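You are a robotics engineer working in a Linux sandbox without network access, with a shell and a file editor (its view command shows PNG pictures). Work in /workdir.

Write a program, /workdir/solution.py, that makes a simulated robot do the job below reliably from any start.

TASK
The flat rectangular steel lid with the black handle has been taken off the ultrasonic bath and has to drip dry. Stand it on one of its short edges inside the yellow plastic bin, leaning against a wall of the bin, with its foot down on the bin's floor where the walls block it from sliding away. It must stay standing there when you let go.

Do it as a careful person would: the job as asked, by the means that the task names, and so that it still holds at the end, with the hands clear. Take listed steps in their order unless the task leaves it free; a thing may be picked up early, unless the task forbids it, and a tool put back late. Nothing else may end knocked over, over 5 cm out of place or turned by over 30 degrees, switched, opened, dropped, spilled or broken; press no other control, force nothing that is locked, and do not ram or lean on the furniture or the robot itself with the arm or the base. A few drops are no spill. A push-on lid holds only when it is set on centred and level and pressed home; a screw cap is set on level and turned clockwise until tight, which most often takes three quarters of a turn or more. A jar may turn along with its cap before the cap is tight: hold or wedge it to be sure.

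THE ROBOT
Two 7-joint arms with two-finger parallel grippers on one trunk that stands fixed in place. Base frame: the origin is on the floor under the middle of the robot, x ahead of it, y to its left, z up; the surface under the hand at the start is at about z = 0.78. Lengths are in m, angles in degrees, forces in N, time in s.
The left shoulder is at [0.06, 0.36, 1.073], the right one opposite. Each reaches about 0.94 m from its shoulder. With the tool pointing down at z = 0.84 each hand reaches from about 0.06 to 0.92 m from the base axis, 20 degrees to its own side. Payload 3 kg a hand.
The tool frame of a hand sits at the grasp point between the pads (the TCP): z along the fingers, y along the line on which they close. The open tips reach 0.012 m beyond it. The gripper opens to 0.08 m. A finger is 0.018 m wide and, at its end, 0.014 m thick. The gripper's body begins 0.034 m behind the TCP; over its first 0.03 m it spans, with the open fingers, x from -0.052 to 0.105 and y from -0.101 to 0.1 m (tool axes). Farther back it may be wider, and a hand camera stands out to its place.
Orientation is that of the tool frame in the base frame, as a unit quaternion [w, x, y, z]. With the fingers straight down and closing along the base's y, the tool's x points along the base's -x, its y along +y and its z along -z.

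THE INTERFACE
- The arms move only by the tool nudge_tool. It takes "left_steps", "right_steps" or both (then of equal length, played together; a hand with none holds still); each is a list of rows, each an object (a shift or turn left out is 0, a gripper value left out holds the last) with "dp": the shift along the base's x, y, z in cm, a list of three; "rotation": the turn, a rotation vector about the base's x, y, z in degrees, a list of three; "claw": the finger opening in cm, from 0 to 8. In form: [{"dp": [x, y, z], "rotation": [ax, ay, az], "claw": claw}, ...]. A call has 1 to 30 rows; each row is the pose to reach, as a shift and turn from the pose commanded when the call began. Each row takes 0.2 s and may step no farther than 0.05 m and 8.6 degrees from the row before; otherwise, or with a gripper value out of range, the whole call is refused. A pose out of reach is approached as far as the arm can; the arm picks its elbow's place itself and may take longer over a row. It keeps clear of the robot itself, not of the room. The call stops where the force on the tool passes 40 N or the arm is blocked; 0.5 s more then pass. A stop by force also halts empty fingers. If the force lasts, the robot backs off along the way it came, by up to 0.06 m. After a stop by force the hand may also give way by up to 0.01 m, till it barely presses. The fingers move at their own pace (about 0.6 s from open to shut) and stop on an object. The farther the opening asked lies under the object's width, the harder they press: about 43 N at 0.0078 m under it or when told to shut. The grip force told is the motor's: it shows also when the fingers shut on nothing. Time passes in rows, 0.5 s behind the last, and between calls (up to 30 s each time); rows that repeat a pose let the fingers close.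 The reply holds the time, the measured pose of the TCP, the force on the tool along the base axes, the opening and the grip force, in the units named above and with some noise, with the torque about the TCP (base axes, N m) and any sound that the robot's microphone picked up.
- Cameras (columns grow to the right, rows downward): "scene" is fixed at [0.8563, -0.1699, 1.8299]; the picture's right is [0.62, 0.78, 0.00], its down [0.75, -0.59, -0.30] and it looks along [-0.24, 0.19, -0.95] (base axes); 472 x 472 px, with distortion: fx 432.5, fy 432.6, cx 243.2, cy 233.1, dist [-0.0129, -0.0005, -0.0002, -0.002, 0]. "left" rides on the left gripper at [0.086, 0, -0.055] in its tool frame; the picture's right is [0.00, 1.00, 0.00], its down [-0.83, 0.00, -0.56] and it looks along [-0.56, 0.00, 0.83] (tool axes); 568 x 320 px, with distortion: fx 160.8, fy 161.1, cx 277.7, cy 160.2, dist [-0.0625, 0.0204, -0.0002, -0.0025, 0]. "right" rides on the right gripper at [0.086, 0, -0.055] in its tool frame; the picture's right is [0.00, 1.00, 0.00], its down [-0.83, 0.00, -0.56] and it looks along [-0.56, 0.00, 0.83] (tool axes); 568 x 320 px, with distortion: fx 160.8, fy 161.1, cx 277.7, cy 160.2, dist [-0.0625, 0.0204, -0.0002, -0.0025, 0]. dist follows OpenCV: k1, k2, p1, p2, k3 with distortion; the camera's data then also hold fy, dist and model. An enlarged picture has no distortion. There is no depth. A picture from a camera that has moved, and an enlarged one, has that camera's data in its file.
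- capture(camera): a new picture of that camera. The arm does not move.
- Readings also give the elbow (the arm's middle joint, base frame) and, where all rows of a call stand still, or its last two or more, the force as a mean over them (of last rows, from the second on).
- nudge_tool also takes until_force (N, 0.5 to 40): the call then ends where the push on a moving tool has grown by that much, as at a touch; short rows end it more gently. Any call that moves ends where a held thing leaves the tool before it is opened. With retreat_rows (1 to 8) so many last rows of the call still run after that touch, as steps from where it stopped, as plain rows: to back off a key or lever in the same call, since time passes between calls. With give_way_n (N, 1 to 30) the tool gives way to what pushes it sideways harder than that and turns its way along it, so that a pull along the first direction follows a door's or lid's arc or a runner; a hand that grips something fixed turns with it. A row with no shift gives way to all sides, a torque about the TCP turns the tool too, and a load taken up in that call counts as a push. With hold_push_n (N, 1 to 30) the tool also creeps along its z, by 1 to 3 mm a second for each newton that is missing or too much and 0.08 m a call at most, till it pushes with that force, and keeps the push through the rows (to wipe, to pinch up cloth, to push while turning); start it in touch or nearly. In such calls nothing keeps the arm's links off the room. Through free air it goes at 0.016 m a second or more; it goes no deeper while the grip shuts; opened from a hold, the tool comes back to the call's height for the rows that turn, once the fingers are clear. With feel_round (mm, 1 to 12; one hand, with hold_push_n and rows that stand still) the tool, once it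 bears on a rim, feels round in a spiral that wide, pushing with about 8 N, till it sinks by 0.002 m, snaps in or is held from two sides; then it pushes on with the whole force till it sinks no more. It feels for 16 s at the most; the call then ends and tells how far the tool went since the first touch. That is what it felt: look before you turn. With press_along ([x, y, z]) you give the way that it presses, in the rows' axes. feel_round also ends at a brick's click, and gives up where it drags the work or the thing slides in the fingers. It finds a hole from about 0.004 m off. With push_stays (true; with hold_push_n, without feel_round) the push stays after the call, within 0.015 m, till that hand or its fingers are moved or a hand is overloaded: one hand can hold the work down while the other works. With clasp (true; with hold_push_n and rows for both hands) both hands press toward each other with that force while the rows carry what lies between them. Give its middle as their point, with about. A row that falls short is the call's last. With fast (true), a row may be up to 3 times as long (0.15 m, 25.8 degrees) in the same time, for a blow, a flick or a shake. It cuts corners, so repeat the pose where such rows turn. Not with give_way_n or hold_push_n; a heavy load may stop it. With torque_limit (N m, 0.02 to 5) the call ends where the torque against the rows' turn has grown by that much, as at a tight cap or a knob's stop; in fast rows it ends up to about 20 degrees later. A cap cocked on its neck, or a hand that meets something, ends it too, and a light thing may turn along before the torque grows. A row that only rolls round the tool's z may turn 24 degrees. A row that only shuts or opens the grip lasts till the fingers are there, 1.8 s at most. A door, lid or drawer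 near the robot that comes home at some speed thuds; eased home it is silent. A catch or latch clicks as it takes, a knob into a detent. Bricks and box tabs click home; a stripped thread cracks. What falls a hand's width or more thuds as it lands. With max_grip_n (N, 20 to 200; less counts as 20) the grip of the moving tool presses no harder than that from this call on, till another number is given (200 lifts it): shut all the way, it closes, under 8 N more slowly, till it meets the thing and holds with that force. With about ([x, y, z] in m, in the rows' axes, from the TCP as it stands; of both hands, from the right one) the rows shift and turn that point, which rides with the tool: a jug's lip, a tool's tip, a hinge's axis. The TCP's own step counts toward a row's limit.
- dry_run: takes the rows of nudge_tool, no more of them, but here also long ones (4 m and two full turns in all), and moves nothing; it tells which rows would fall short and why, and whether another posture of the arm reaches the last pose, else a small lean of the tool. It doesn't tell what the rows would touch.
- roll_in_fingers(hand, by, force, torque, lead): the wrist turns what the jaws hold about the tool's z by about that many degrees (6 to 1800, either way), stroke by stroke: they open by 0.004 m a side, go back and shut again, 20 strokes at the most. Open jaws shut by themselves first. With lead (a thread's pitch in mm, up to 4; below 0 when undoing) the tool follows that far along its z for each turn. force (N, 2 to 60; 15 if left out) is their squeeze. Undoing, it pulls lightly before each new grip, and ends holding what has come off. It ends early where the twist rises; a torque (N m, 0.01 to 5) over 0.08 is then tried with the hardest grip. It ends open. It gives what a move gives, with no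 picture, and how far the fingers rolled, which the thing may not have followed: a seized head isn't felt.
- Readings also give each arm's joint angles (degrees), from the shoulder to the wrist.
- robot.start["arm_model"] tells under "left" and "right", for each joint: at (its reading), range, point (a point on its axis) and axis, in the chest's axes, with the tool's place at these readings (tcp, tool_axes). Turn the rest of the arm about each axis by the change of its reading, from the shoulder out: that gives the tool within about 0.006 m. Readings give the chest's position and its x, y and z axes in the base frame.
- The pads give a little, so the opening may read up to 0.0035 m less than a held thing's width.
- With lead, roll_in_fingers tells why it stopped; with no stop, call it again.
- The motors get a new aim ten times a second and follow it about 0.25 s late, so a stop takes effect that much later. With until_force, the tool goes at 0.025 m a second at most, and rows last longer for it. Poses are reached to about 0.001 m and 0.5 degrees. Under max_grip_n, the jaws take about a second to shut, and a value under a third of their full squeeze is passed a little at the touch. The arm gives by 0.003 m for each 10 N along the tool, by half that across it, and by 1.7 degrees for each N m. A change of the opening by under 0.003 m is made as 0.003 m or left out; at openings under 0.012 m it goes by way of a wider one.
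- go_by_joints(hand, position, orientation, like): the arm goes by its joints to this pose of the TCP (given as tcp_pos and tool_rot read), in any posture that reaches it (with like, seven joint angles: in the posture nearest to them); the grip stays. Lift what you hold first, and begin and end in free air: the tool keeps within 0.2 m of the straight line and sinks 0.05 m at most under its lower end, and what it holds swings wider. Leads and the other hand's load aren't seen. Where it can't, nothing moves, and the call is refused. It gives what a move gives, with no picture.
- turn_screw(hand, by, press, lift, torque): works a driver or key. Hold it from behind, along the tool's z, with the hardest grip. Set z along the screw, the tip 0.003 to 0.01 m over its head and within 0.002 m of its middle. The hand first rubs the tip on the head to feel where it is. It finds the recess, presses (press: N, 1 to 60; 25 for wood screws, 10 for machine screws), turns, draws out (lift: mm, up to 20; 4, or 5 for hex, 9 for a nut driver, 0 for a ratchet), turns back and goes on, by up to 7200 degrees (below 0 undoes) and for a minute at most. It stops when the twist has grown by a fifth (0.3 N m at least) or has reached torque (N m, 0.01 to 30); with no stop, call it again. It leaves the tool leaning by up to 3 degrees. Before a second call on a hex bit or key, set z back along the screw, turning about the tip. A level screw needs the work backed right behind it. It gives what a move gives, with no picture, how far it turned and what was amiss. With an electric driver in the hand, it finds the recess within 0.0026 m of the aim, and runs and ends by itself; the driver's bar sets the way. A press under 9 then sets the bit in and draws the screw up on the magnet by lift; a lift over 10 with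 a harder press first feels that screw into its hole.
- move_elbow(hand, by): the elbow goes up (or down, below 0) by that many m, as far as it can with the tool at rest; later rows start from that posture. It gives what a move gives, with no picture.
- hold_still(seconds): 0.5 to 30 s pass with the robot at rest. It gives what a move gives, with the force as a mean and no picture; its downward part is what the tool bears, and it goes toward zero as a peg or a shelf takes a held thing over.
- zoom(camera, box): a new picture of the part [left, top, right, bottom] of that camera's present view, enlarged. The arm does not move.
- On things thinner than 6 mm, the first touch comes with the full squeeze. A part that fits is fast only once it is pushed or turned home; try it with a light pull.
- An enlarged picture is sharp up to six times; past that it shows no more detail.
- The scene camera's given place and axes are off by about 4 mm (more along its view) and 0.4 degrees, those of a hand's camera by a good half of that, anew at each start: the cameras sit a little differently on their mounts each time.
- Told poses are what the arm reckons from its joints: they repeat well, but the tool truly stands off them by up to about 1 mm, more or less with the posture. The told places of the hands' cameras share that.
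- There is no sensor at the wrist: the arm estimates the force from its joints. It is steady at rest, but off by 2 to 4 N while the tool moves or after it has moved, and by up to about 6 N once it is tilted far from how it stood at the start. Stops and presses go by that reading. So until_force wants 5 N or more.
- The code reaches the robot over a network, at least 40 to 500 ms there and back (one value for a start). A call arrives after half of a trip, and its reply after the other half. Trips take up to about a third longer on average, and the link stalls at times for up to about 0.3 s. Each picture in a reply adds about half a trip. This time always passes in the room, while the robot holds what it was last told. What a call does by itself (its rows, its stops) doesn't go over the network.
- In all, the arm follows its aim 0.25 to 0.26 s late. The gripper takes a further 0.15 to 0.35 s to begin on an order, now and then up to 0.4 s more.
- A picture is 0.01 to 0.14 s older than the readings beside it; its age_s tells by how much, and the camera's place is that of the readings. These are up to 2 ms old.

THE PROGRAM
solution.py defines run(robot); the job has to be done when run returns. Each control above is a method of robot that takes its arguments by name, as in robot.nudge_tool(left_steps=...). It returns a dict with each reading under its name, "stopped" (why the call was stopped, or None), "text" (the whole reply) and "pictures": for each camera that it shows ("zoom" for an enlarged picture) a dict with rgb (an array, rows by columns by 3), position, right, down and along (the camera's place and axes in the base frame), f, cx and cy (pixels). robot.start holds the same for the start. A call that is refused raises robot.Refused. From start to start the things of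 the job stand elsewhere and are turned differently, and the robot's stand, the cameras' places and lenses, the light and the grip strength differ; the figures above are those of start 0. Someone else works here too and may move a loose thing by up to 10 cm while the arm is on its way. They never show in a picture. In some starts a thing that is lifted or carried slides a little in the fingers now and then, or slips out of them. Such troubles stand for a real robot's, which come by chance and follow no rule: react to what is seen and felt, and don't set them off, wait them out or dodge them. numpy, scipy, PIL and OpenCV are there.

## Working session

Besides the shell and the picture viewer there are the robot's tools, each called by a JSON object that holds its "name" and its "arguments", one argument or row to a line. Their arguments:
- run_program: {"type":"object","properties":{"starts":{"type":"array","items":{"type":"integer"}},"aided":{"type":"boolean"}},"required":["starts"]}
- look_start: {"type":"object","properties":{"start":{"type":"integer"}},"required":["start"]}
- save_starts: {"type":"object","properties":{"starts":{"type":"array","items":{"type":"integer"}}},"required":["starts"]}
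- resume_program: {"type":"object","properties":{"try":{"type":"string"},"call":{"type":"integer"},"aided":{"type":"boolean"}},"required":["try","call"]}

Start 0 reads:
clock: 0.0
left_tcp_pos: [0.5169, 0.2694, 1.1994]
left_tool_rot: [0.0, 0.0, 1.0, 0.0]
left_force: [0.0, 0.0, 0.0]
left_ft_torque: [0.0, 0.0, 0.0]
left_width: 0.08
left_grasp_force: 0.0
left_joint angles: [6.7, -17.3, 3.9, 118.3, 1.2, 79.0, 10.2]
left_elbow: [0.044, 0.3559, 1.3989]
right_tcp_pos: [0.6276, -0.2921, 1.1829]
right_tool_rot: [0.0, 0.001, 1.0, 0.0]
right_force: [0.0, 0.0, 0.0]
right_ft_torque: [0.0, 0.0, 0.0]
right_width: 0.08
right_grasp_force: 0.1
right_joint angles: [4.4, 1.5, 2.5, 100.1, -0.1, 78.3, 7.0]
right_elbow: [0.15, -0.3501, 1.387]
chest position: [0.0001, -0.0001, 1.0732]
chest axes: [[1.0, -0.0002, 0.0], [0.0002, 1.0, 0.0], [0.0, 0.0, 1.0]]
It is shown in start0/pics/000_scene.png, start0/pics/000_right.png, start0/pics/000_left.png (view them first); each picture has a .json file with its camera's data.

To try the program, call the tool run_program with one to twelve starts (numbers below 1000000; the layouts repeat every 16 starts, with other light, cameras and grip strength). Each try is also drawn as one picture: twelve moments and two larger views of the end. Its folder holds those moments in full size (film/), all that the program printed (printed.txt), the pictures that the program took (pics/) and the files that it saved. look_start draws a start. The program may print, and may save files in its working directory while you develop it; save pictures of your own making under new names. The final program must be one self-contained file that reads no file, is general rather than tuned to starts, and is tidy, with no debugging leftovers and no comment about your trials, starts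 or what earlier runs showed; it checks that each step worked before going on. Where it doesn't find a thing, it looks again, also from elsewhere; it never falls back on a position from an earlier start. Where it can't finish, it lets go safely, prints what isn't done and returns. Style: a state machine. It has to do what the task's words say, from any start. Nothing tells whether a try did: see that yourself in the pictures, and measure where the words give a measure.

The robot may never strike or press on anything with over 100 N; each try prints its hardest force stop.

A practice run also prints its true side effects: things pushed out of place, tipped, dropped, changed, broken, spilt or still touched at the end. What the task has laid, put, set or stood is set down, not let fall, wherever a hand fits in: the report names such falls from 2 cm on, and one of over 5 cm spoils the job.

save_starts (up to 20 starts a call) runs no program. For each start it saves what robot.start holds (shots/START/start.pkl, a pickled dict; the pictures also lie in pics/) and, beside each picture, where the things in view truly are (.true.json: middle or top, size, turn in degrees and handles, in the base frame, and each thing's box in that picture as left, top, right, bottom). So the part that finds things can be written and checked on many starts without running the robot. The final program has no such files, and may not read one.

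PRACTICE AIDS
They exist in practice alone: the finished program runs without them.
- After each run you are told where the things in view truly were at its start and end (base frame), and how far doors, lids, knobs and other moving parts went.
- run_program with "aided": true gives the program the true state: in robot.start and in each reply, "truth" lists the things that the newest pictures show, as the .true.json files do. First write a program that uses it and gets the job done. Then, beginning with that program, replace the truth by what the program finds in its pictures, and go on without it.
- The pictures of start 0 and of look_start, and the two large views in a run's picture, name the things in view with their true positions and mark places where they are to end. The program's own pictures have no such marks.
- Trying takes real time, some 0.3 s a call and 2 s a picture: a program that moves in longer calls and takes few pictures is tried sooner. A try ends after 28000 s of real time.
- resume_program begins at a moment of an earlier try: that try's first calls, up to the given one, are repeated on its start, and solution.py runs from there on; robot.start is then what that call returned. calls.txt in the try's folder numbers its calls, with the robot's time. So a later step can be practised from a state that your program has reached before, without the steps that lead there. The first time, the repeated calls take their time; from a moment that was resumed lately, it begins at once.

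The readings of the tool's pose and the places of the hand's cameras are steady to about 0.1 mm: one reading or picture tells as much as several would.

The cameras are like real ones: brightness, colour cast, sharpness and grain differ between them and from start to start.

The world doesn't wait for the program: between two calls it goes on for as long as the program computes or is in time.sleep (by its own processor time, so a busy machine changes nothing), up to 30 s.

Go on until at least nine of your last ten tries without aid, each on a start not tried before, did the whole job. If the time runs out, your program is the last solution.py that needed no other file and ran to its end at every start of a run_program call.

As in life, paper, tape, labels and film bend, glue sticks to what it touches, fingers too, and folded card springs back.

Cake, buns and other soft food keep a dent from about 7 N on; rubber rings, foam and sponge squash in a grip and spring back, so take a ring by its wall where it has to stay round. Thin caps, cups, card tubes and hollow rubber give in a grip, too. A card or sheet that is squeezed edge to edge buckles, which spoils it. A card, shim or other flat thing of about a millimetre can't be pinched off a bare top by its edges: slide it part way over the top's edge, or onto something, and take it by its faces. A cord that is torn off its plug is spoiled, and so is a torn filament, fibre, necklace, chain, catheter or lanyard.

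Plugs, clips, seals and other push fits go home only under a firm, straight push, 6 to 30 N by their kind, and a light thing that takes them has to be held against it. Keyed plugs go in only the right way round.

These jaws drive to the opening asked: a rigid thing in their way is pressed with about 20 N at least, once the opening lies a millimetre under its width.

```bash
cd /workdir; ls -laR . | head -50; cat start0/pics/*.json; nproc; free -g; python3 -c "import cv2, numpy, scipy; print(cv2.__version__, numpy.__version__, scipy.__version__)"
```

```text
.:
total 16
drwxr-xr-x  4 agent agent 4096 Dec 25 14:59 .
drwxr-xr-x 22 root  root  4096 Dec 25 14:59 ..
drwxr-xr-x  2 agent agent 4096 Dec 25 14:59 pics
drwxr-xr-x  3 agent agent 4096 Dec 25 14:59 start0

./pics:
total 8
drwxr-xr-x 2 agent agent 4096 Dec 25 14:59 .
drwxr-xr-x 4 agent agent 4096 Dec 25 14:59 ..

./start0:
total 12
drwxr-xr-x 3 agent agent 4096 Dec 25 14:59 .
drwxr-xr-x 4 agent agent 4096 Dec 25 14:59 ..
drwxr-xr-x 2 agent agent 4096 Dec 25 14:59 pics

./start0/pics:
total 784
drwxr-xr-x 2 agent agent   4096 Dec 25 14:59 .
drwxr-xr-x 3 agent agent   4096 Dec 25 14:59 ..
-rw-r--r-- 1 agent agent    275 Jan  1  1970 000_left.json
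-rw-r--r-- 1 agent agent 228009 Jan  1  1970 000_left.png
-rw-r--r-- 1 agent agent    277 Jan  1  1970 000_right.json
-rw-r--r-- 1 agent agent 243431 Jan  1  1970 000_right.png
-rw-r--r-- 1 agent agent    278 Jan  1  1970 000_scene.json
-rw-r--r-- 1 agent agent 306275 Jan  1  1970 000_scene.png
{"position": [0.4311, 0.2692, 1.2535], "right": [-0.0006, 1.0, 0.0007], "down": [0.8276, 0.0001, 0.5614], "along": [0.5614, 0.0009, -0.8276], "f": 160.8, "cx": 277.7, "cy": 160.2, "fy": 161.1, "dist": [-0.0625, 0.0204, -0.0002, -0.0025, 0], "model": "radial", "age_s": 0.035}{"position": [0.5423, -0.2922, 1.2376], "right": [0.0004, 1.0, 0.0002], "down": [0.8273, -0.0004, 0.5617], "along": [0.5617, -0.0001, -0.8273], "f": 160.8, "cx": 277.7, "cy": 160.2, "fy": 161.1, "dist": [-0.0625, 0.0204, -0.0002, -0.0025, 0], "model": "radial", "age_s": 0.033}{"position": [0.8563, -0.1699, 1.8299], "right": [0.6218, 0.7832, 0.0], "down": [0.7467, -0.5928, -0.3017], "along": [-0.2363, 0.1876, -0.9534], "f": 432.5, "cx": 243.2, "cy": 233.1, "fy": 432.6, "dist": [-0.0129, -0.0005, -0.0002, -0.002, 0], "model": "radial", "age_s": 0.024}2
               total        used        free      shared  buff/cache   available
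Mem:               3           0           3           0           0           3
Swap:              0           0           0
4.12.0 2.3.5 1.16.1
```

View /workdir/start0/pics/000_scene.png

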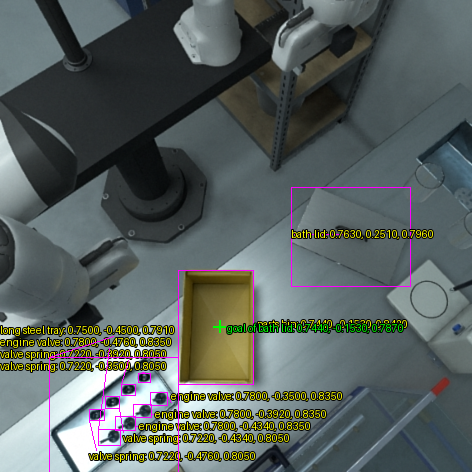

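View /workdir/start0/pics/000_right.png

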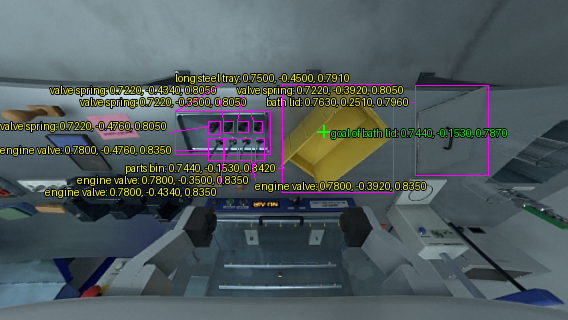

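View /workdir/start0/pics/000_left.png

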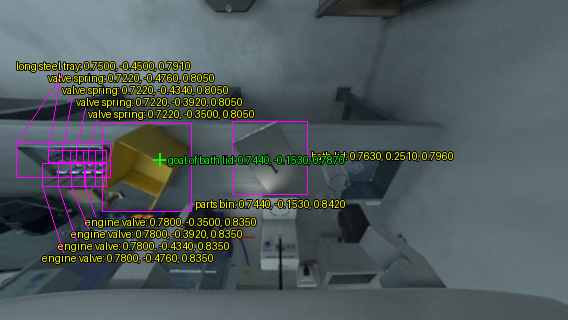

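{"name": "save_starts", "arguments": {
  "starts": [0,1,2,3,4,5,6,7,8,9,10,11,12,13,14,15]
}}

```text
shots/0: start.pkl, pics/000_scene.true.json, pics/000_right.true.json, pics/000_left.true.json
shots/1: start.pkl, pics/000_scene.true.json, pics/000_right.true.json, pics/000_left.true.json
shots/2: start.pkl, pics/000_scene.true.json, pics/000_right.true.json, pics/000_left.true.json
shots/3: start.pkl, pics/000_scene.true.json, pics/000_right.true.json, pics/000_left.true.json
shots/4: start.pkl, pics/000_scene.true.json, pics/000_right.true.json, pics/000_left.true.json
shots/5: start.pkl, pics/000_scene.true.json, pics/000_right.true.json, pics/000_left.true.json
shots/6: start.pkl, pics/000_scene.true.json, pics/000_right.true.json, pics/000_left.true.json
shots/7: start.pkl, pics/000_scene.true.json, pics/000_right.true.json, pics/000_left.true.json
shots/8: start.pkl, pics/000_scene.true.json, pics/000_right.true.json, pics/000_left.true.json
shots/9: start.pkl, pics/000_scene.true.json, pics/000_right.true.json, pics/000_left.true.json
shots/10: start.pkl, pics/000_scene.true.json, pics/000_right.true.json, pics/000_left.true.json
shots/11: start.pkl, pics/000_scene.true.json, pics/000_right.true.json, pics/000_left.true.json
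shots/12: start.pkl, pics/000_scene.true.json, pics/000_right.true.json, pics/000_left.true.json
shots/13: start.pkl, pics/000_scene.true.json, pics/000_right.true.json, pics/000_left.true.json
shots/14: start.pkl, pics/000_scene.true.json, pics/000_right.true.json, pics/000_left.true.json
shots/15: start.pkl, pics/000_scene.true.json, pics/000_right.true.json, pics/000_left.true.json
```

```bash
cd /workdir; ls shots/0 shots/0/pics; cat shots/0/pics/000_scene.true.json; echo; python3 -c "
import pickle
s=pickle.load(open('shots/0/start.pkl','rb'))
for k,v in s.items():
    if k=='pictures':
        for c,p in v.items(): print(c,{a:(b if a!='rgb' else b.shape) for a,b in p.items()})
    else: print(k,repr(v))
"
```

```text
shots/0:
pics
start.pkl

shots/0/pics:
000_left.json
000_left.png
000_left.true.json
000_right.json
000_right.png
000_right.true.json
000_scene.json
000_scene.png
000_scene.true.json
{"time_s": 0.0, "things": [{"name": "bath lid", "centre": [0.763, 0.251, 0.796], "size": [0.262, 0.168, 0.031], "yaw": -154.0, "tilt": 0, "foot_top_z": [0.78, 0.811], "handles": [[0.763, 0.251, 0.806]], "box": [291, 187, 410, 286]}, {"name": "parts bin", "centre": [0.744, -0.153, 0.842], "size": [0.15, 0.235, 0.125], "yaw": 51.0, "tilt": 0, "foot_top_z": [0.78, 0.905], "handles": [[0.833, -0.225, 0.845]], "box": [178, 270, 253, 384]}, {"name": "valve spring", "centre": [0.722, -0.35, 0.805], "size": [0.021, 0.021, 0.042], "yaw": -90.0, "tilt": 0, "foot_top_z": [0.784, 0.826], "box": [138, 373, 150, 382]}, {"name": "valve spring", "centre": [0.722, -0.392, 0.805], "size": [0.021, 0.021, 0.042], "yaw": -50.0, "tilt": 0, "foot_top_z": [0.784, 0.826], "box": [121, 384, 135, 395]}, {"name": "engine valve", "centre": [0.78, -0.35, 0.835], "size": [0.027, 0.027, 0.102], "yaw":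 -90.0, "tilt": 0, "foot_top_z": [0.784, 0.886], "box": [150, 392, 167, 405]}, {"name": "engine valve", "centre": [0.78, -0.392, 0.835], "size": [0.027, 0.027, 0.102], "yaw": -90.0, "tilt": 0, "foot_top_z": [0.784, 0.886], "box": [133, 404, 151, 417]}, {"name": "valve spring", "centre": [0.722, -0.434, 0.805], "size": [0.021, 0.021, 0.042], "yaw": -10.0, "tilt": 0, "foot_top_z": [0.784, 0.826], "box": [105, 396, 119, 408]}, {"name": "engine valve", "centre": [0.78, -0.434, 0.835], "size": [0.027, 0.027, 0.102], "yaw": -90.0, "tilt": 0, "foot_top_z": [0.784, 0.886], "box": [115, 416, 135, 430]}, {"name": "valve spring", "centre": [0.722, -0.476, 0.805], "size": [0.021, 0.021, 0.042], "yaw": 30.0, "tilt": 0, "foot_top_z": [0.784, 0.826], "box": [89, 409, 104, 420]}, {"name": "engine valve", "centre": [0.78, -0.476, 0.835], "size": [0.027, 0.027, 0.102], "yaw": -90.0, "tilt": 0, "foot_top_z": [0.784, 0.886], "box": [98, 429, 120, 445]}, {"name": "long steel tray", "centre": [0.75, -0.45, 0.791], "size": [0.26, 0.13, 0.022], "yaw": -90.0, "tilt": 0, "foot_top_z": [0.78, 0.802], "box": [49, 357, 178, 478]}]}
stopped None
text 'clock: 0.0\nleft_tcp_pos: [0.5169, 0.2694, 1.1994]\nleft_tool_rot: [0.0, 0.0, 1.0, 0.0]\nleft_force: [0.0, 0.0, 0.0]\nleft_ft_torque: [0.0, 0.0, 0.0]\nleft_width: 0.08\nleft_grasp_force: 0.0\nleft_joint angles: [6.7, -17.3, 3.9, 118.3, 1.2, 79.0, 10.2]\nleft_elbow: [0.044, 0.3559, 1.3989]\nright_tcp_pos: [0.6276, -0.2921, 1.1829]\nright_tool_rot: [0.0, 0.001, 1.0, 0.0]\nright_force: [0.0, 0.0, 0.0]\nright_ft_torque: [0.0, 0.0, 0.0]\nright_width: 0.08\nright_grasp_force: 0.1\nright_joint angles: [4.4, 1.5, 2.5, 100.1, -0.1, 78.3, 7.0]\nright_elbow: [0.15, -0.3501, 1.387]\nchest position: [0.0001, -0.0001, 1.0732]\nchest axes: [[1.0, -0.0002, 0.0], [0.0002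, 1.0, 0.0], [0.0, 0.0, 1.0]]'
clock 0.0
left_tcp_pos [0.5169, 0.2694, 1.1994]
left_tool_rot [0.0, 0.0, 1.0, 0.0]
left_force [0.0, 0.0, 0.0]
left_ft_torque [0.0, 0.0, 0.0]
left_width 0.08
left_grasp_force 0.0
left_joint angles [6.7, -17.3, 3.9, 118.3, 1.2, 79.0, 10.2]
left_elbow [0.044, 0.3559, 1.3989]
right_tcp_pos [0.6276, -0.2921, 1.1829]
right_tool_rot [0.0, 0.001, 1.0, 0.0]
right_force [0.0, 0.0, 0.0]
right_ft_torque [0.0, 0.0, 0.0]
right_width 0.08
right_grasp_force 0.1
right_joint angles [4.4, 1.5, 2.5, 100.1, -0.1, 78.3, 7.0]
right_elbow [0.15, -0.3501, 1.387]
chest position [0.0001, -0.0001, 1.0732]
chest axes [[1.0, -0.0002, 0.0], [0.0002, 1.0, 0.0], [0.0, 0.0, 1.0]]
scene {'position': array([ 0.8563, -0.1699,  1.8299]), 'right': array([0.6218, 0.7832, 0.    ]), 'down': array([ 0.7467, -0.5928, -0.3017]), 'along': array([-0.2363,  0.1876, -0.9534]), 'f': 432.5, 'cx': 243.2, 'cy': 233.1, 'fy': 432.6, 'dist': array([-0.0129, -0.0005, -0.0002, -0.002 ,  0.    ]), 'model': 'radial', 'age_s': 0.024, 'rgb': (472, 472, 3)}
right {'position': array([ 0.5423, -0.2922,  1.2376]), 'right': array([4.e-04, 1.e+00, 2.e-04]), 'down': array([ 8.273e-01, -4.000e-04,  5.617e-01]), 'along': array([ 5.617e-01, -1.000e-04, -8.273e-01]), 'f': 160.8, 'cx': 277.7, 'cy': 160.2, 'fy': 161.1, 'dist': array([-0.0625,  0.0204, -0.0002, -0.0025,  0.    ]), 'model': 'radial', 'age_s': 0.033, 'rgb': (320, 568, 3)}
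left {'position': array([0.4311, 0.2692, 1.2535]), 'right': array([-6.e-04,  1.e+00,  7.e-04]), 'down': array([8.276e-01, 1.000e-04, 5.614e-01]), 'along': array([ 0.5614,  0.0009, -0.8276]), 'f': 160.8, 'cx': 277.7, 'cy': 160.2, 'fy': 161.1, 'dist': array([-0.0625,  0.0204, -0.0002, -0.0025,  0.    ]), 'model': 'radial', 'age_s': 0.035, 'rgb': (320, 568, 3)}
arm_model {'left': {'at': [6.73, -17.3, 3.87, 118.33, 1.17, 78.95, 10.18], 'range': [[-164.0, 164.0], [-99.0, 99.0], [-164.0, 164.0], [6.0, 174.0], [-164.0, 164.0], [-33.0, 179.0], [-209.0, 119.0]], 'point': [[0.06, 0.36, 0.0], [0.06, 0.36, 0.0], [-0.0333, 0.371, 0.3017], [0.0441, 0.3563, 0.3262], [0.4303, 0.2851, 0.3334], [0.4303, 0.2851, 0.3334], [0.5168, 0.2695, 0.2264]], 'axis': [[0.0, 0.0, -1.0], [0.1172, 0.9931, 0.0], [0.2953, -0.0348, -0.9548], [0.1809, 0.9833, 0.0201], [-0.9659, 0.1738, 0.1919], [0.1771, 0.9842, -0.0001], [0.0003, 0.0, 1.0]], 'slides': [False, False, False, False, False, False, False], 'tcp': [0.5168, 0.2695, 0.1264], 'tool_axes': [[-1.0, 0.0003, 0.0003], [0.0003, 1.0, 0.0], [-0.0003, 0.0, -1.0]]}, 'right': {'at': [4.41, 1.53, 2.46, 100.12, -0.1, 78.34, 6.96], 'range': [[-164.0, 164.0], [-99.0, 99.0], [-164.0, 164.0], [6.0, 174.0], [-164.0, 164.0], [-33.0, 179.0], [-209.0, 119.0]], 'point': [[0.06, -0.36, 0.0], [0.06, -0.36, 0.0], [0.0684, -0.3594, 0.3159], [0.1503, -0.3495, 0.3137], [0.5402, -0.3025, 0.3169], [0.5402, -0.3025, 0.3169], [0.6276, -0.292, 0.2099]], 'axis': [[0.0, 0.0, 1.0], [-0.0769, 0.997, 0.0], [0.0267, 0.0021, 0.9996], [-0.1196, 0.9928, 0.0012], [0.9723, 0.1174, -0.2019], [-0.1199, 0.9928, -0.0005], [0.0002, -0.0005, -1.0]], 'slides': [False, False, False, False, False, False, False], 'tcp': [0.6276, -0.2921, 0.1099], 'tool_axes': [[-1.0, 0.0012, -0.0002], [0.0012, 1.0, -0.0005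], [0.0002, -0.0005, -1.0]]}}
```

```bash
cd /workdir; python3 -c "
import pickle, json, numpy as np
from PIL import Image
ims=[]
for i in range(16):
    s=pickle.load(open(f'shots/{i}/start.pkl','rb'))
    ims.append(s['pictures']['scene']['rgb'])
    print(i, s['left_tcp_pos'], s['right_tcp_pos'], s['pictures']['scene']['position'], s['pictures']['scene']['along'], s['pictures']['scene']['rgb'].shape, s['pictures']['left']['rgb'].shape)
    seen={}
    for c in ['scene','left','right']:
        t=json.load(open(f'shots/{i}/pics/000_{c}.true.json'))
        t=t if isinstance(t,list) else t.get('things',t)
        for o in t:
            seen[o['name']]=o
    for n,o in seen.items():
        if 'valve' not in n: print('   ',{k:v for k,v in o.items() if k!='box'})
for k in range(4):
    Image.fromarray(np.vstack([np.hstack(ims[4*k:4*k+2]),np.hstack(ims[4*k+2:4*k+4])])).save(f'pics/scenes{k}.png')
"
```

```text
0 [0.5169, 0.2694, 1.1994] [0.6276, -0.2921, 1.1829] [ 0.8563 -0.1699  1.8299] [-0.2363  0.1876 -0.9534] (472, 472, 3) (320, 568, 3)
    {'name': 'bath lid', 'centre': [0.763, 0.251, 0.796], 'size': [0.262, 0.168, 0.031], 'yaw': -154.0, 'tilt': 0, 'foot_top_z': [0.78, 0.811], 'handles': [[0.763, 0.251, 0.806]]}
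    {'name': 'parts bin', 'centre': [0.744, -0.153, 0.842], 'size': [0.15, 0.235, 0.125], 'yaw': 51.0, 'tilt': 0, 'foot_top_z': [0.78, 0.905], 'handles': [[0.833, -0.225, 0.845]]}
    {'name': 'long steel tray', 'centre': [0.75, -0.45, 0.791], 'size': [0.26, 0.13, 0.022], 'yaw': -90.0, 'tilt': 0, 'foot_top_z': [0.78, 0.802]}
1 [0.4479, 0.2553, 1.1187] [0.5011, -0.1337, 1.1211] [ 0.8109 -0.2573  1.8359] [-0.1039  0.2879 -0.952 ] (472, 472, 3) (320, 568, 3)
    {'name': 'bath lid', 'centre': [0.829, 0.206, 0.796], 'size': [0.262, 0.168, 0.031], 'yaw': 113.0, 'tilt': 0, 'foot_top_z': [0.78, 0.811], 'handles': [[0.829, 0.206, 0.806]]}
    {'name': 'parts bin', 'centre': [0.854, -0.134, 0.842], 'size': [0.15, 0.235, 0.125], 'yaw': 45.0, 'tilt': 0, 'foot_top_z': [0.78, 0.905], 'handles': [[0.935, -0.215, 0.845]]}
2 [0.5888, 0.2751, 1.1981] [0.4925, -0.1608, 1.2053] [0.9736 0.0733 1.8278] [-0.2982 -0.103  -0.9489] (472, 472, 3) (320, 568, 3)
    {'name': 'bath lid', 'centre': [0.895, 0.192, 0.796], 'size': [0.262, 0.168, 0.031], 'yaw': -6.0, 'tilt': 0, 'foot_top_z': [0.78, 0.811], 'handles': [[0.895, 0.192, 0.806]]}
    {'name': 'parts bin', 'centre': [0.854, -0.095, 0.842], 'size': [0.15, 0.235, 0.125], 'yaw': 76.0, 'tilt': 0, 'foot_top_z': [0.78, 0.905], 'handles': [[0.965, -0.123, 0.845]]}
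3 [0.5786, 0.3168, 1.1876] [0.5792, -0.1436, 1.1788] [0.8893 0.4174 1.7856] [-0.183  -0.4058 -0.8955] (472, 472, 3) (320, 568, 3)
    {'name': 'bath lid', 'centre': [0.741, 0.333, 0.796], 'size': [0.262, 0.168, 0.031], 'yaw': -6.0, 'tilt': 0, 'foot_top_z': [0.78, 0.811], 'handles': [[0.741, 0.333, 0.806]]}
    {'name': 'parts bin', 'centre': [0.82, -0.016, 0.842], 'size': [0.15, 0.235, 0.125], 'yaw': 140.0, 'tilt': 0, 'foot_top_z': [0.78, 0.905], 'handles': [[0.893, 0.072, 0.845]]}
4 [0.494, 0.2703, 1.1572] [0.4991, -0.1434, 1.1879] [0.9671 0.1317 1.8233] [-0.3761 -0.1315 -0.9172] (472, 472, 3) (320, 568, 3)
    {'name': 'bath lid', 'centre': [0.742, 0.259, 0.796], 'size': [0.262, 0.168, 0.031], 'yaw': -96.0, 'tilt': 0, 'foot_top_z': [0.78, 0.811], 'handles': [[0.742, 0.259, 0.806]]}
    {'name': 'parts bin', 'centre': [0.808, -0.105, 0.842], 'size': [0.15, 0.235, 0.125], 'yaw': -111.0, 'tilt': 0, 'foot_top_z': [0.78, 0.905], 'handles': [[0.701, -0.064, 0.845]]}
5 [0.5705, 0.3879, 1.1274] [0.6522, -0.1967, 1.1389] [0.9253 0.1551 1.8349] [-0.2053 -0.0042 -0.9787] (472, 472, 3) (320, 568, 3)
    {'name': 'bath lid', 'centre': [0.766, 0.263, 0.796], 'size': [0.262, 0.168, 0.031], 'yaw': -26.0, 'tilt': 0, 'foot_top_z': [0.78, 0.811], 'handles': [[0.766, 0.263, 0.806]]}
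    {'name': 'parts bin', 'centre': [0.865, -0.022, 0.842], 'size': [0.15, 0.235, 0.125], 'yaw': 106.0, 'tilt': 0, 'foot_top_z': [0.78, 0.905], 'handles': [[0.975, 0.009, 0.845]]}
    {'name': 'lab beaker', 'centre': [0.78, 0.47, 0.827], 'size': [0.075, 0.071, 0.095], 'yaw': -90.0, 'tilt': 0, 'foot_top_z': [0.78, 0.875]}
    {'name': 'long steel tray', 'centre': [0.75, -0.379, 0.791], 'size': [0.26, 0.13, 0.022], 'yaw': -90.0, 'tilt': 0, 'foot_top_z': [0.78, 0.802]}
6 [0.5751, 0.3866, 1.2251] [0.5193, -0.0704, 1.2178] [0.8481 0.1184 1.7803] [-0.2373 -0.0013 -0.9714] (472, 472, 3) (320, 568, 3)
    {'name': 'bath lid', 'centre': [0.707, 0.297, 0.796], 'size': [0.262, 0.168, 0.031], 'yaw': -3.0, 'tilt': 0, 'foot_top_z': [0.78, 0.811], 'handles': [[0.707, 0.297, 0.806]]}
    {'name': 'parts bin', 'centre': [0.732, 0.05, 0.842], 'size': [0.15, 0.235, 0.125], 'yaw': 107.0, 'tilt': 0, 'foot_top_z': [0.78, 0.905], 'handles': [[0.842, 0.083, 0.845]]}
    {'name': 'tester probe', 'centre': [0.977, 0.33, 1.089], 'handles': [[0.938, 0.33, 1.11]], 'moves': 'slides', 'axis': [0.0, 0.0, -1.0], 'now': 0.0, 'shut_open': [0.0, 0.11]}
7 [0.579, 0.2557, 1.1558] [0.6111, -0.2725, 1.2145] [ 0.8979 -0.0512  1.8292] [-0.2575 -0.039  -0.9655] (472, 472, 3) (320, 568, 3)
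    {'name': 'bath lid', 'centre': [0.874, 0.094, 0.796], 'size': [0.262, 0.168, 0.031], 'yaw': 10.0, 'tilt': 0, 'foot_top_z': [0.78, 0.811], 'handles': [[0.874, 0.094, 0.806]]}
    {'name': 'parts bin', 'centre': [0.802, -0.139, 0.842], 'size': [0.15, 0.235, 0.125], 'yaw': 92.0, 'tilt': 0, 'foot_top_z': [0.78, 0.905], 'handles': [[0.916, -0.135, 0.845]]}
8 [0.5177, 0.3284, 1.2062] [0.6709, -0.1733, 1.1348] [ 0.9232 -0.0456  1.8307] [-0.2904  0.0901 -0.9527] (472, 472, 3) (320, 568, 3)
    {'name': 'bath lid', 'centre': [0.723, 0.248, 0.796], 'size': [0.262, 0.168, 0.031], 'yaw': -68.0, 'tilt': 0, 'foot_top_z': [0.78, 0.811], 'handles': [[0.723, 0.248, 0.806]]}
    {'name': 'parts bin', 'centre': [0.825, -0.113, 0.842], 'size': [0.15, 0.235, 0.125], 'yaw': -10.0, 'tilt': 0, 'foot_top_z': [0.78, 0.905], 'handles': [[0.805, -0.226, 0.845]]}
    {'name': 'long steel tray', 'centre': [0.75, -0.386, 0.791], 'size': [0.26, 0.13, 0.022], 'yaw': -90.0, 'tilt': 0, 'foot_top_z': [0.78, 0.802]}
9 [0.4984, 0.2246, 1.1326] [0.4844, -0.2389, 1.2246] [ 0.8427 -0.1251  1.7827] [-0.2409  0.1032 -0.9651] (472, 472, 3) (320, 568, 3)
    {'name': 'bath lid', 'centre': [0.677, 0.088, 0.796], 'size': [0.262, 0.168, 0.031], 'yaw': -4.0, 'tilt': 0, 'foot_top_z': [0.78, 0.811], 'handles': [[0.677, 0.088, 0.806]]}
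    {'name': 'parts bin', 'centre': [0.755, -0.162, 0.842], 'size': [0.15, 0.235, 0.125], 'yaw': 170.0, 'tilt': 0, 'foot_top_z': [0.78, 0.905], 'handles': [[0.774, -0.049, 0.845]]}
10 [0.6396, 0.1985, 1.1365] [0.4801, -0.2438, 1.1775] [1.0378 0.0698 1.8187] [-0.3745 -0.113  -0.9203] (472, 472, 3) (320, 568, 3)
    {'name': 'bath lid', 'centre': [0.881, 0.151, 0.796], 'size': [0.262, 0.168, 0.031], 'yaw': -53.0, 'tilt': 0, 'foot_top_z': [0.78, 0.811], 'handles': [[0.881, 0.151, 0.806]]}
    {'name': 'parts bin', 'centre': [0.775, -0.167, 0.842], 'size': [0.15, 0.235, 0.125], 'yaw': 175.0, 'tilt': 0, 'foot_top_z': [0.78, 0.905], 'handles': [[0.785, -0.053, 0.845]]}
11 [0.444, 0.3209, 1.1874] [0.643, -0.1505, 1.1377] [1.056  0.0601 1.8519] [-0.3486  0.0636 -0.9351] (472, 472, 3) (320, 568, 3)
    {'name': 'bath lid', 'centre': [0.803, 0.274, 0.796], 'size': [0.262, 0.168, 0.031], 'yaw': -60.0, 'tilt': 0, 'foot_top_z': [0.78, 0.811], 'handles': [[0.803, 0.274, 0.806]]}
    {'name': 'parts bin', 'centre': [0.924, -0.033, 0.842], 'size': [0.15, 0.235, 0.125], 'yaw': -132.0, 'tilt': 0, 'foot_top_z': [0.78, 0.905], 'handles': [[0.838, 0.043, 0.845]]}
    {'name': 'long steel tray', 'centre': [0.8, -0.379, 0.791], 'size': [0.26, 0.13, 0.022], 'yaw': -90.0, 'tilt': 0, 'foot_top_z': [0.78, 0.802]}
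12 [0.4962, 0.3785, 1.2171] [0.5079, -0.1461, 1.1959] [0.5085 0.1924 1.8254] [ 0.1869 -0.1112 -0.9761] (472, 472, 3) (320, 568, 3)
    {'name': 'bath lid', 'centre': [0.739, 0.288, 0.796], 'size': [0.262, 0.168, 0.031], 'yaw': 3.0, 'tilt': 0, 'foot_top_z': [0.78, 0.811], 'handles': [[0.739, 0.288, 0.806]]}
    {'name': 'parts bin', 'centre': [0.759, 0.036, 0.842], 'size': [0.15, 0.235, 0.125], 'yaw': 128.0, 'tilt': 0, 'foot_top_z': [0.78, 0.905], 'handles': [[0.849, 0.106, 0.845]]}
13 [0.6544, 0.1781, 1.1863] [0.5055, -0.2602, 1.1331] [ 0.9529 -0.0737  1.7726] [-0.2326  0.0791 -0.9693] (472, 472, 3) (320, 568, 3)
    {'name': 'bath lid', 'centre': [0.791, 0.061, 0.796], 'size': [0.262, 0.168, 0.031], 'yaw': -4.0, 'tilt': 0, 'foot_top_z': [0.78, 0.811], 'handles': [[0.791, 0.061, 0.806]]}
    {'name': 'parts bin', 'centre': [0.833, -0.168, 0.842], 'size': [0.15, 0.235, 0.125], 'yaw': 76.0, 'tilt': 0, 'foot_top_z': [0.78, 0.905], 'handles': [[0.944, -0.195, 0.845]]}
14 [0.5199, 0.2573, 1.2189] [0.5226, -0.1868, 1.1338] [1.0463 0.0864 1.8008] [-0.3958 -0.0266 -0.9179] (472, 472, 3) (320, 568, 3)
    {'name': 'bath lid', 'centre': [0.724, 0.26, 0.796], 'size': [0.262, 0.168, 0.031], 'yaw': -125.0, 'tilt': 0, 'foot_top_z': [0.78, 0.811], 'handles': [[0.724, 0.26, 0.806]]}
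    {'name': 'parts bin', 'centre': [0.812, -0.071, 0.842], 'size': [0.15, 0.235, 0.125], 'yaw': 143.0, 'tilt': 0, 'foot_top_z': [0.78, 0.905], 'handles': [[0.882, 0.02, 0.845]]}
15 [0.5574, 0.3283, 1.1182] [0.5887, -0.1719, 1.2046] [ 0.9006 -0.1254  1.8173] [-0.1978  0.2321 -0.9523] (472, 472, 3) (320, 568, 3)
    {'name': 'bath lid', 'centre': [0.801, 0.275, 0.796], 'size': [0.262, 0.168, 0.031], 'yaw': 31.0, 'tilt': 0, 'foot_top_z': [0.78, 0.811], 'handles': [[0.801, 0.275, 0.806]]}
    {'name': 'parts bin', 'centre': [0.881, -0.017, 0.842], 'size': [0.15, 0.235, 0.125], 'yaw': -81.0, 'tilt': 0, 'foot_top_z': [0.78, 0.905], 'handles': [[0.768, -0.034, 0.845]]}
    {'name': 'lab beaker', 'centre': [0.83, 0.52, 0.827], 'size': [0.075, 0.071, 0.095], 'yaw': -90.0, 'tilt': 0, 'foot_top_z': [0.78, 0.875]}
```

View /workdir/pics/scenes0.png

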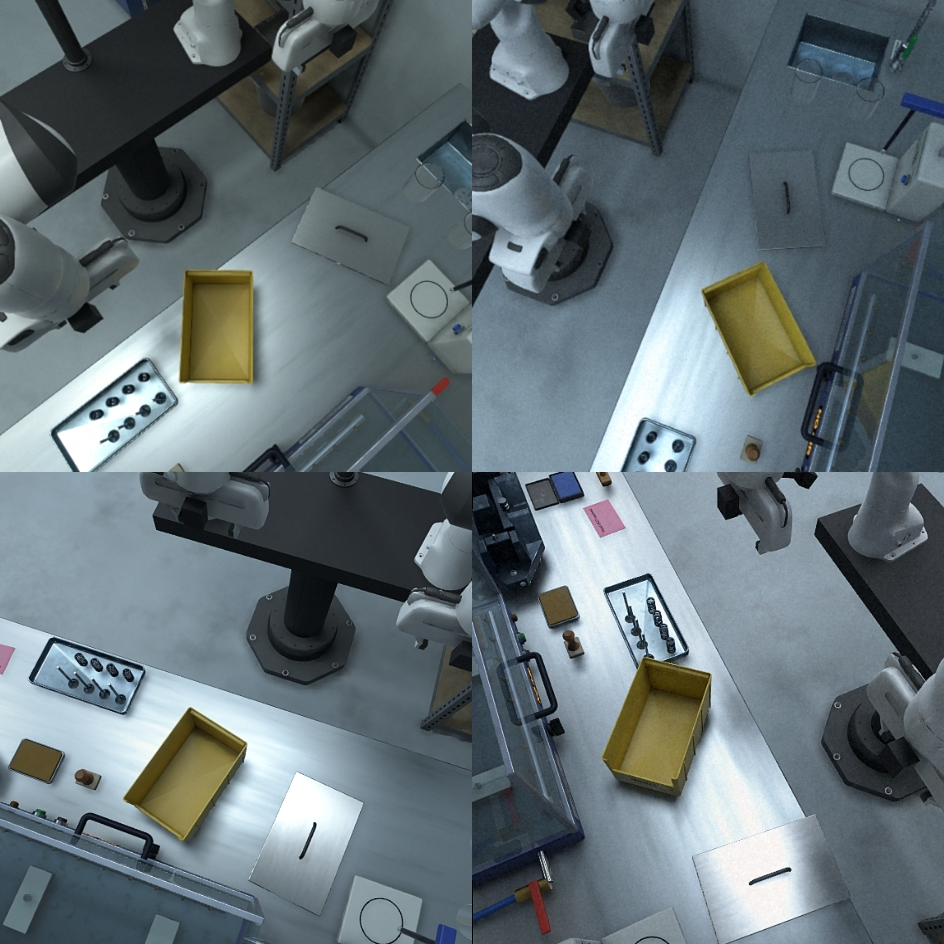

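View /workdir/pics/scenes1.png

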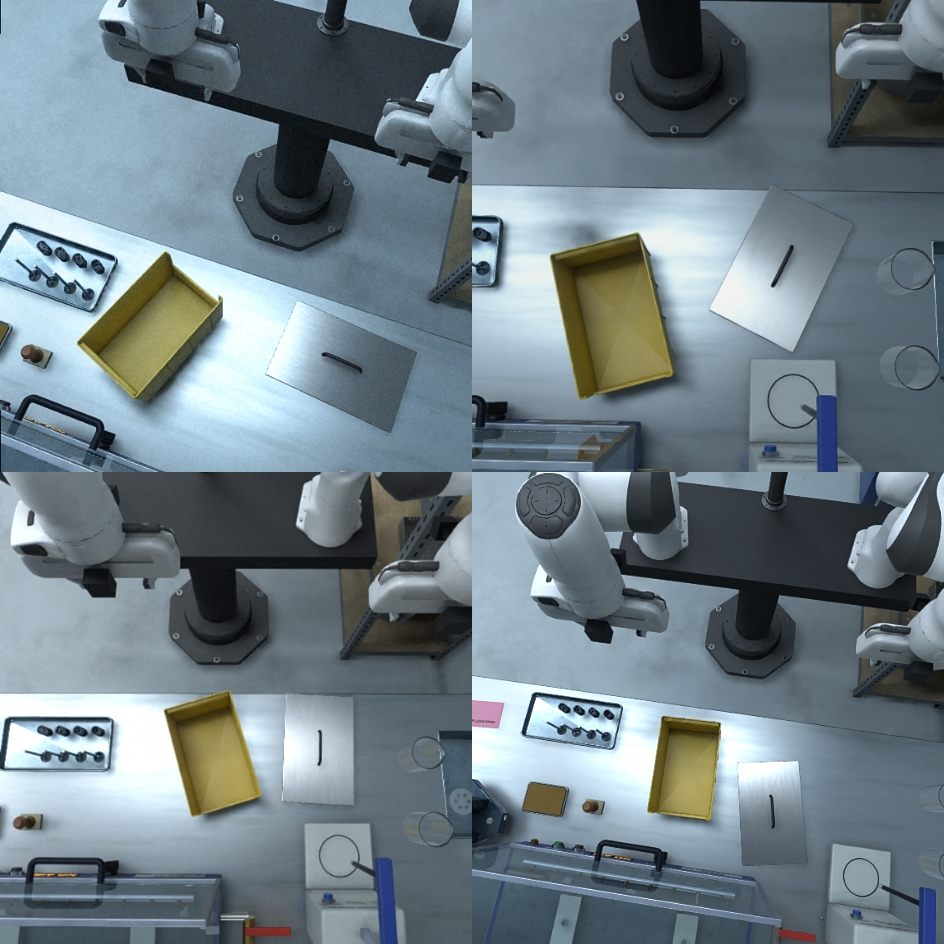

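View /workdir/pics/scenes2.png

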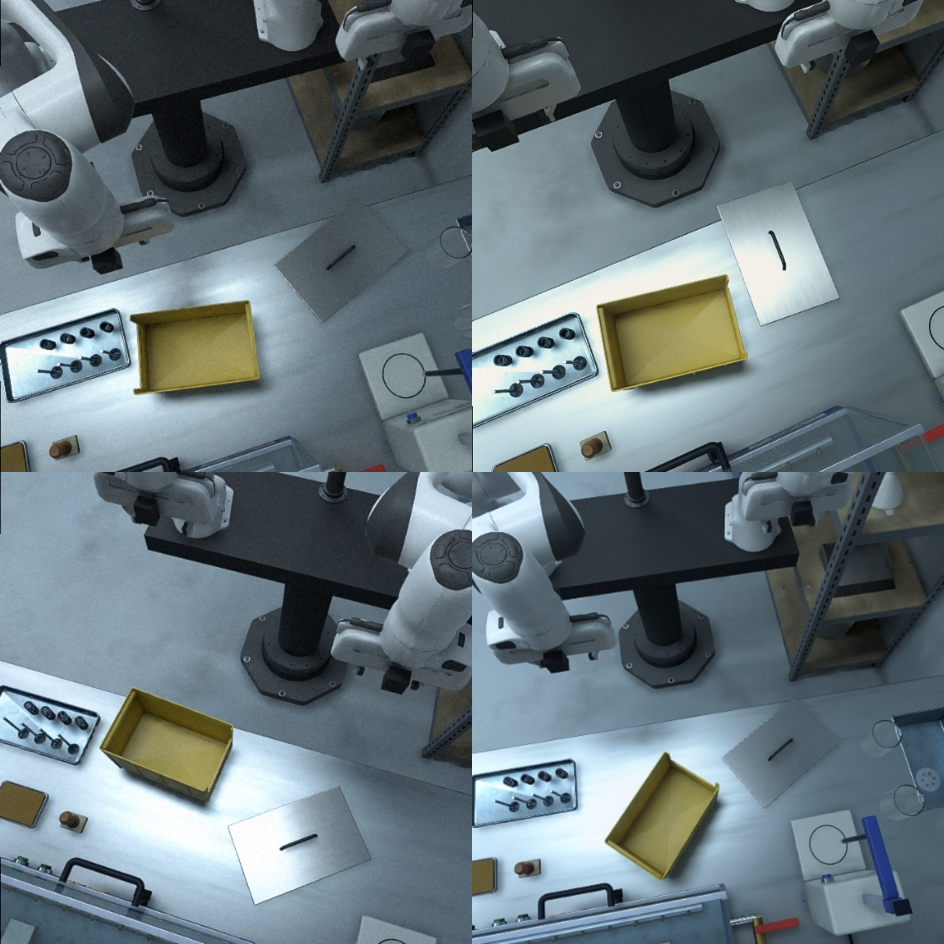

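View /workdir/pics/scenes3.png

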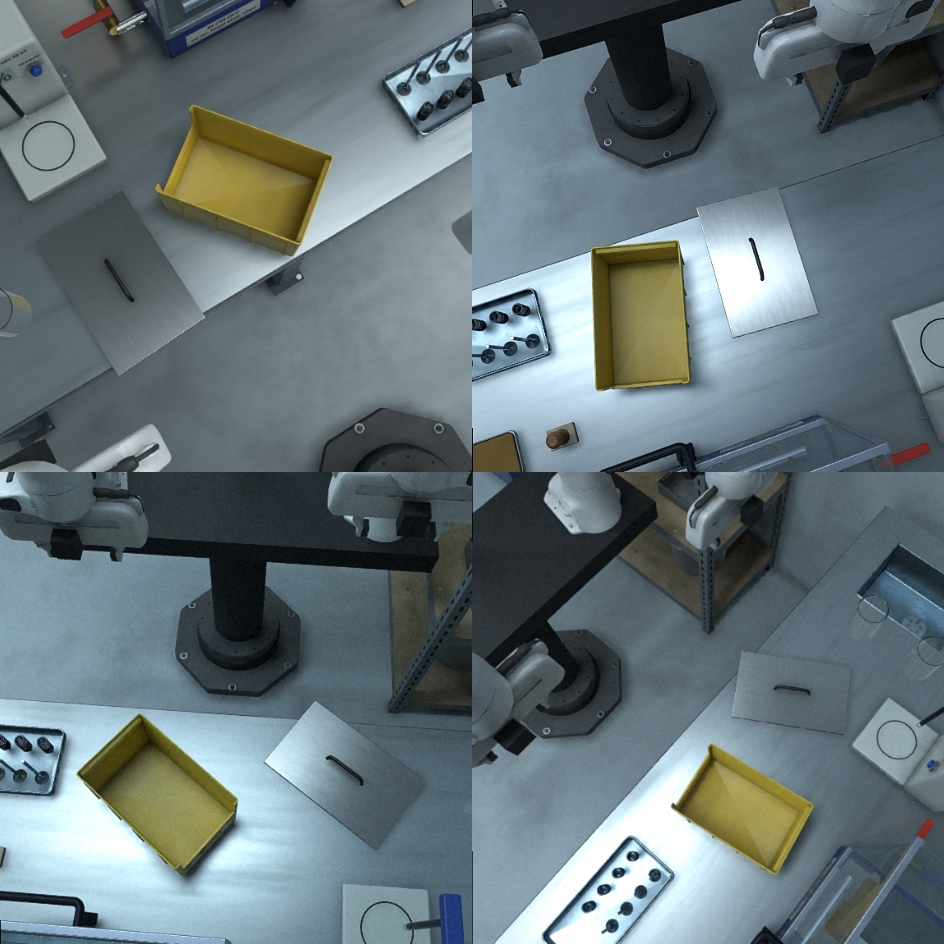

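```bash
cd /workdir; cat > solution.py <<'EOF'
import numpy as np, pickle
from scipy.spatial.transform import Rotation as Rot
def q2R(q): return Rot.from_quat([q[1],q[2],q[3],q[0]])
def run(robot):
    st=[robot.start]
    T={t['name']:t for t in (robot.start['truth']['things'] if isinstance(robot.start['truth'],dict) else robot.start['truth'])}
    print(T.keys())
    def move(h,p,R,claw=None):
        s=st[0]; p0=np.array(s[h+'_tcp_pos']); R0=q2R(s[h+'_tool_rot'])
        d=np.array(p)-p0; rv=(R*R0.inv()).as_rotvec(degrees=True)
        n=int(max(np.linalg.norm(d)/0.04,np.linalg.norm(rv)/7))+1
        rows=[{'dp':list(d*100*(i+1)/n),'rotation':list(rv*(i+1)/n)} for i in range(n)]
        if claw is not None:
            for r in rows: r['claw']=claw
        st[0]=robot.nudge_tool(**{h+'_steps':rows})
        print(st[0]['text'], st[0]['pictures'].keys())
    down=Rot.from_quat([0,1,0,0])
    b=np.array(T['parts bin']['centre']); l=np.array(T['bath lid']['centre'])
    def zoomat(cam,P,half):
        c=robot.capture(camera=cam)['pictures'][cam]
        d=P-c['position']; u=c['cx']+c['f']*d@c['right']/(d@c['along']); v=c['cy']+c['f']*d@c['down']/(d@c['along'])
        r=robot.zoom(camera=cam,box=[int(u-half),int(v-half),int(u+half),int(v+half)])
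        print({k:(v if k!='rgb' else v.shape) for k,v in r['pictures']['zoom'].items()}, r['clock'])
    zoomat('scene',b,75); zoomat('scene',l,75)
    move('left',[l[0]-0.05,l[1],0.95],down)
    zoomat('left',l,60)
    move('left',[l[0]-0.1,l[1],0.86],down)
    zoomat('left',l,50)
    move('left',[l[0]-0.1,l[1],1.1],down)
    move('right',[b[0]-0.05,b[1],1.03],down)
    zoomat('right',b,100)
    move('right',[b[0]-0.2,b[1],1.0],down)
    zoomat('right',b,90)
EOF
```

```text
(no output)
```

{"name": "run_program", "arguments": {
  "starts": [4],
  "aided": true
}}

```text
start 4: the program crashed; ended at 1 s after 2 calls; force stops 0; side effects: none; picture: runs/002_start4/film.png
truly, at the start (base frame, m): bath lid middle [0.742, 0.259, 0.796], turned -96.0 degrees; parts bin middle [0.808, -0.105, 0.842], turned -111.0 degrees
truly, at the end (base frame, m): bath lid middle [0.742, 0.259, 0.796], turned -96.0 degrees; parts bin middle [0.808, -0.105, 0.842], turned -111.0 degrees
dict_keys(['bath lid', 'parts bin'])
Traceback (most recent call last):
  File "solution.py", line 24, in run
    zoomat('scene',b,75); zoomat('scene',l,75)
    ~~~~~~^^^^^^^^^^^^^^
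  File "solution.py", line 23, in zoomat
    print({k:(v if k!='rgb' else v.shape) for k,v in r['pictures']['zoom'].items()}, r['clock'])
                                                                                     ~^^^^^^^^^
KeyError: 'clock'
```

```bash
cd /workdir; sed -i "s/, r\['clock'\])/, r.keys(), r['text'])/" solution.py; ls -R runs | head -30
```

```text
runs:
002_start4

runs/002_start4:
calls.txt
film
film.png
pics
printed.txt
solution.py

runs/002_start4/film:
00_0s.png
01_0s.png
02_0s.png
03_0s.png
04_0s.png
05_0s.png
06_0s.png
07_0s.png
08_0s.png
09_1s.png
10_1s.png
11_1s.png

runs/002_start4/pics:
000_left.json
000_left.png
000_right.json
000_right.png
```

{"name": "run_program", "arguments": {
  "starts": [4],
  "aided": true
}}

```text
start 4: the program ran to its end; ended at 15 s after 17 calls; force stops 0; side effects: none; picture: runs/003_start4/film.png
truly, at the start (base frame, m): bath lid middle [0.742, 0.259, 0.796], turned -96.0 degrees; parts bin middle [0.808, -0.105, 0.842], turned -111.0 degrees
truly, at the end (base frame, m): bath lid middle [0.742, 0.259, 0.796], turned -96.0 degrees; parts bin middle [0.808, -0.105, 0.842], turned -111.0 degrees; valve spring middle [0.722, -0.282, 0.805], turned -90.0 degrees; engine valve middle [0.78, -0.282, 0.835], turned -90.0 degrees; valve spring middle [0.722, -0.324, 0.805], turned -50.0 degrees; engine valve middle [0.78, -0.324, 0.835], turned -90.0 degrees; valve spring middle [0.722, -0.366, 0.805], turned -10.0 degrees; engine valve middle [0.78, -0.366, 0.835], turned -90.0 degrees; valve spring middle [0.722, -0.408, 0.805], turned 30.0 degrees; long steel tray middle [0.75, -0.382, 0.791], turned -90.0 degrees; engine valve middle [0.78, -0.408, 0.835],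 turned -90.0 degrees; felt dauber middle [0.93, -0.32, 0.813], turned -90.0 degrees; lab beaker middle [0.78, 0.57, 0.827], turned -90.0 degrees
truly, parts that move: tester probe slides from 0 (shut) to 110 (open) mm: 0 at the start, 0 to 0 on the way, 0 at the end; air pressure selector turns from -45 (shut) to 45 (open) degrees: 45 at the start, 45 to 45 on the way, 45 at the end; blow-off hood turns from 0 (shut) to 105 (open) degrees: -0 at the start, -0 to -0 on the way, -0 at the end; blow-off stop button slides from 0 (shut) to 4 (open) mm: -0 at the start, -0 to -0 on the way, -0 at the end
chest position: [0.0002, -0.0001, 1.0731]
chest axes: [[1.0, 0.0, -0.0002], [0.0, 1.0, 0.0], [0.0002, 0.0, 1.0]] dict_keys([])
clock: 11.1
left_tcp_pos: [0.6419, 0.259, 1.0995]
left_tool_rot: [0.0, 0.0, 1.0, 0.0]
left_force: [0.4, 0.2, -0.4]
left_ft_torque: [0.18, 0.27, -0.02]
left_width: 0.0801
left_grasp_force: 0.1
left_joint angles: [3.5, 6.3, 6.6, 106.3, -0.8, 67.4, 10.4]
left_elbow: [0.1751, 0.343, 1.378]
right_tcp_pos: [0.7577, -0.1054, 1.0308]
right_tool_rot: [0.0, 0.0, 1.0, 0.0]
right_force: [1.3, 0.2, 0.1]
right_ft_torque: [-0.18, 0.14, 0.08]
right_width: 0.0801
right_grasp_force: 0.0
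right_joint angles: [16.3, 39.1, 5.7, 67.4, -3.8, 73.7, 21.8]
right_elbow: [0.3099, -0.278, 1.267]
right joints allow a turn about the tool's z of: [100.0, -240.0]
chest position: [0.0001, -0.0001, 1.0731]
chest axes: [[1.0, 0.0, -0.0001], [0.0, 1.0, 0.0], [0.0001, 0.0, 1.0]] dict_keys([])
{'position': array([ 0.6714, -0.1053,  1.0852]), 'right': array([ 4.e-04,  1.e+00, -8.e-04]), 'down': array([8.270e-01, 2.000e-04, 5.623e-01]), 'along': array([ 5.623e-01, -8.000e-04, -8.270e-01]), 'f': 246.3, 'cx': 282.1, 'cy': 182.5, 'age_s': 0.026, 'rgb': (319, 568, 3)} dict_keys(['stopped', 'text', '1.53 times; it has an f, cx and cy of its own', 'truth', 'pictures']) 1.53 times; it has an f, cx and cy of its own
clock: 14.0
left_tcp_pos: [0.6417, 0.259, 1.0997]
left_tool_rot: [0.0, 0.0, 1.0, 0.0]
left_force: [0.1, 0.1, -0.7]
left_ft_torque: [0.17, 0.18, -0.03]
left_width: 0.0801
left_grasp_force: 0.1
left_joint angles: [3.5, 6.3, 6.6, 106.3, -0.8, 67.4, 10.4]
left_elbow: [0.1751, 0.343, 1.378]
right_tcp_pos: [0.6083, -0.1038, 0.9986]
right_tool_rot: [0.0, 0.0, 1.0, 0.0]
right_force: [-0.4, 0.3, 1.1]
right_ft_torque: [-0.3, 0.0, 0.18]
right_width: 0.0801
right_grasp_force: 0.1
right_joint angles: [17.7, 14.1, 7.8, 111.3, -2.3, 54.8, 26.6]
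right_elbow: [0.2051, -0.3021, 1.3599]
right joints allow a turn about the tool's z of: [90.0, -240.0]
chest position: [-0.0001, -0.0001, 1.0731]
chest axes: [[1.0, 0.0, 0.0001], [0.0, 1.0, 0.0], [-0.0001, 0.0, 1.0]] dict_keys([])
{'position': array([ 0.5225, -0.104 ,  1.0531]), 'right': array([ 2.e-04,  1.e+00, -6.e-04]), 'down': array([8.271e-01, 2.000e-04, 5.621e-01]), 'along': array([ 5.621e-01, -7.000e-04, -8.271e-01]), 'f': 272.7, 'cx': 283.8, 'cy': 59.2, 'age_s': 0.029, 'rgb': (319, 568, 3)} dict_keys(['stopped', 'text', '1.70 times; it has an f, cx and cy of its own', 'truth', 'pictures']) 1.70 times; it has an f, cx and cy of its own
```

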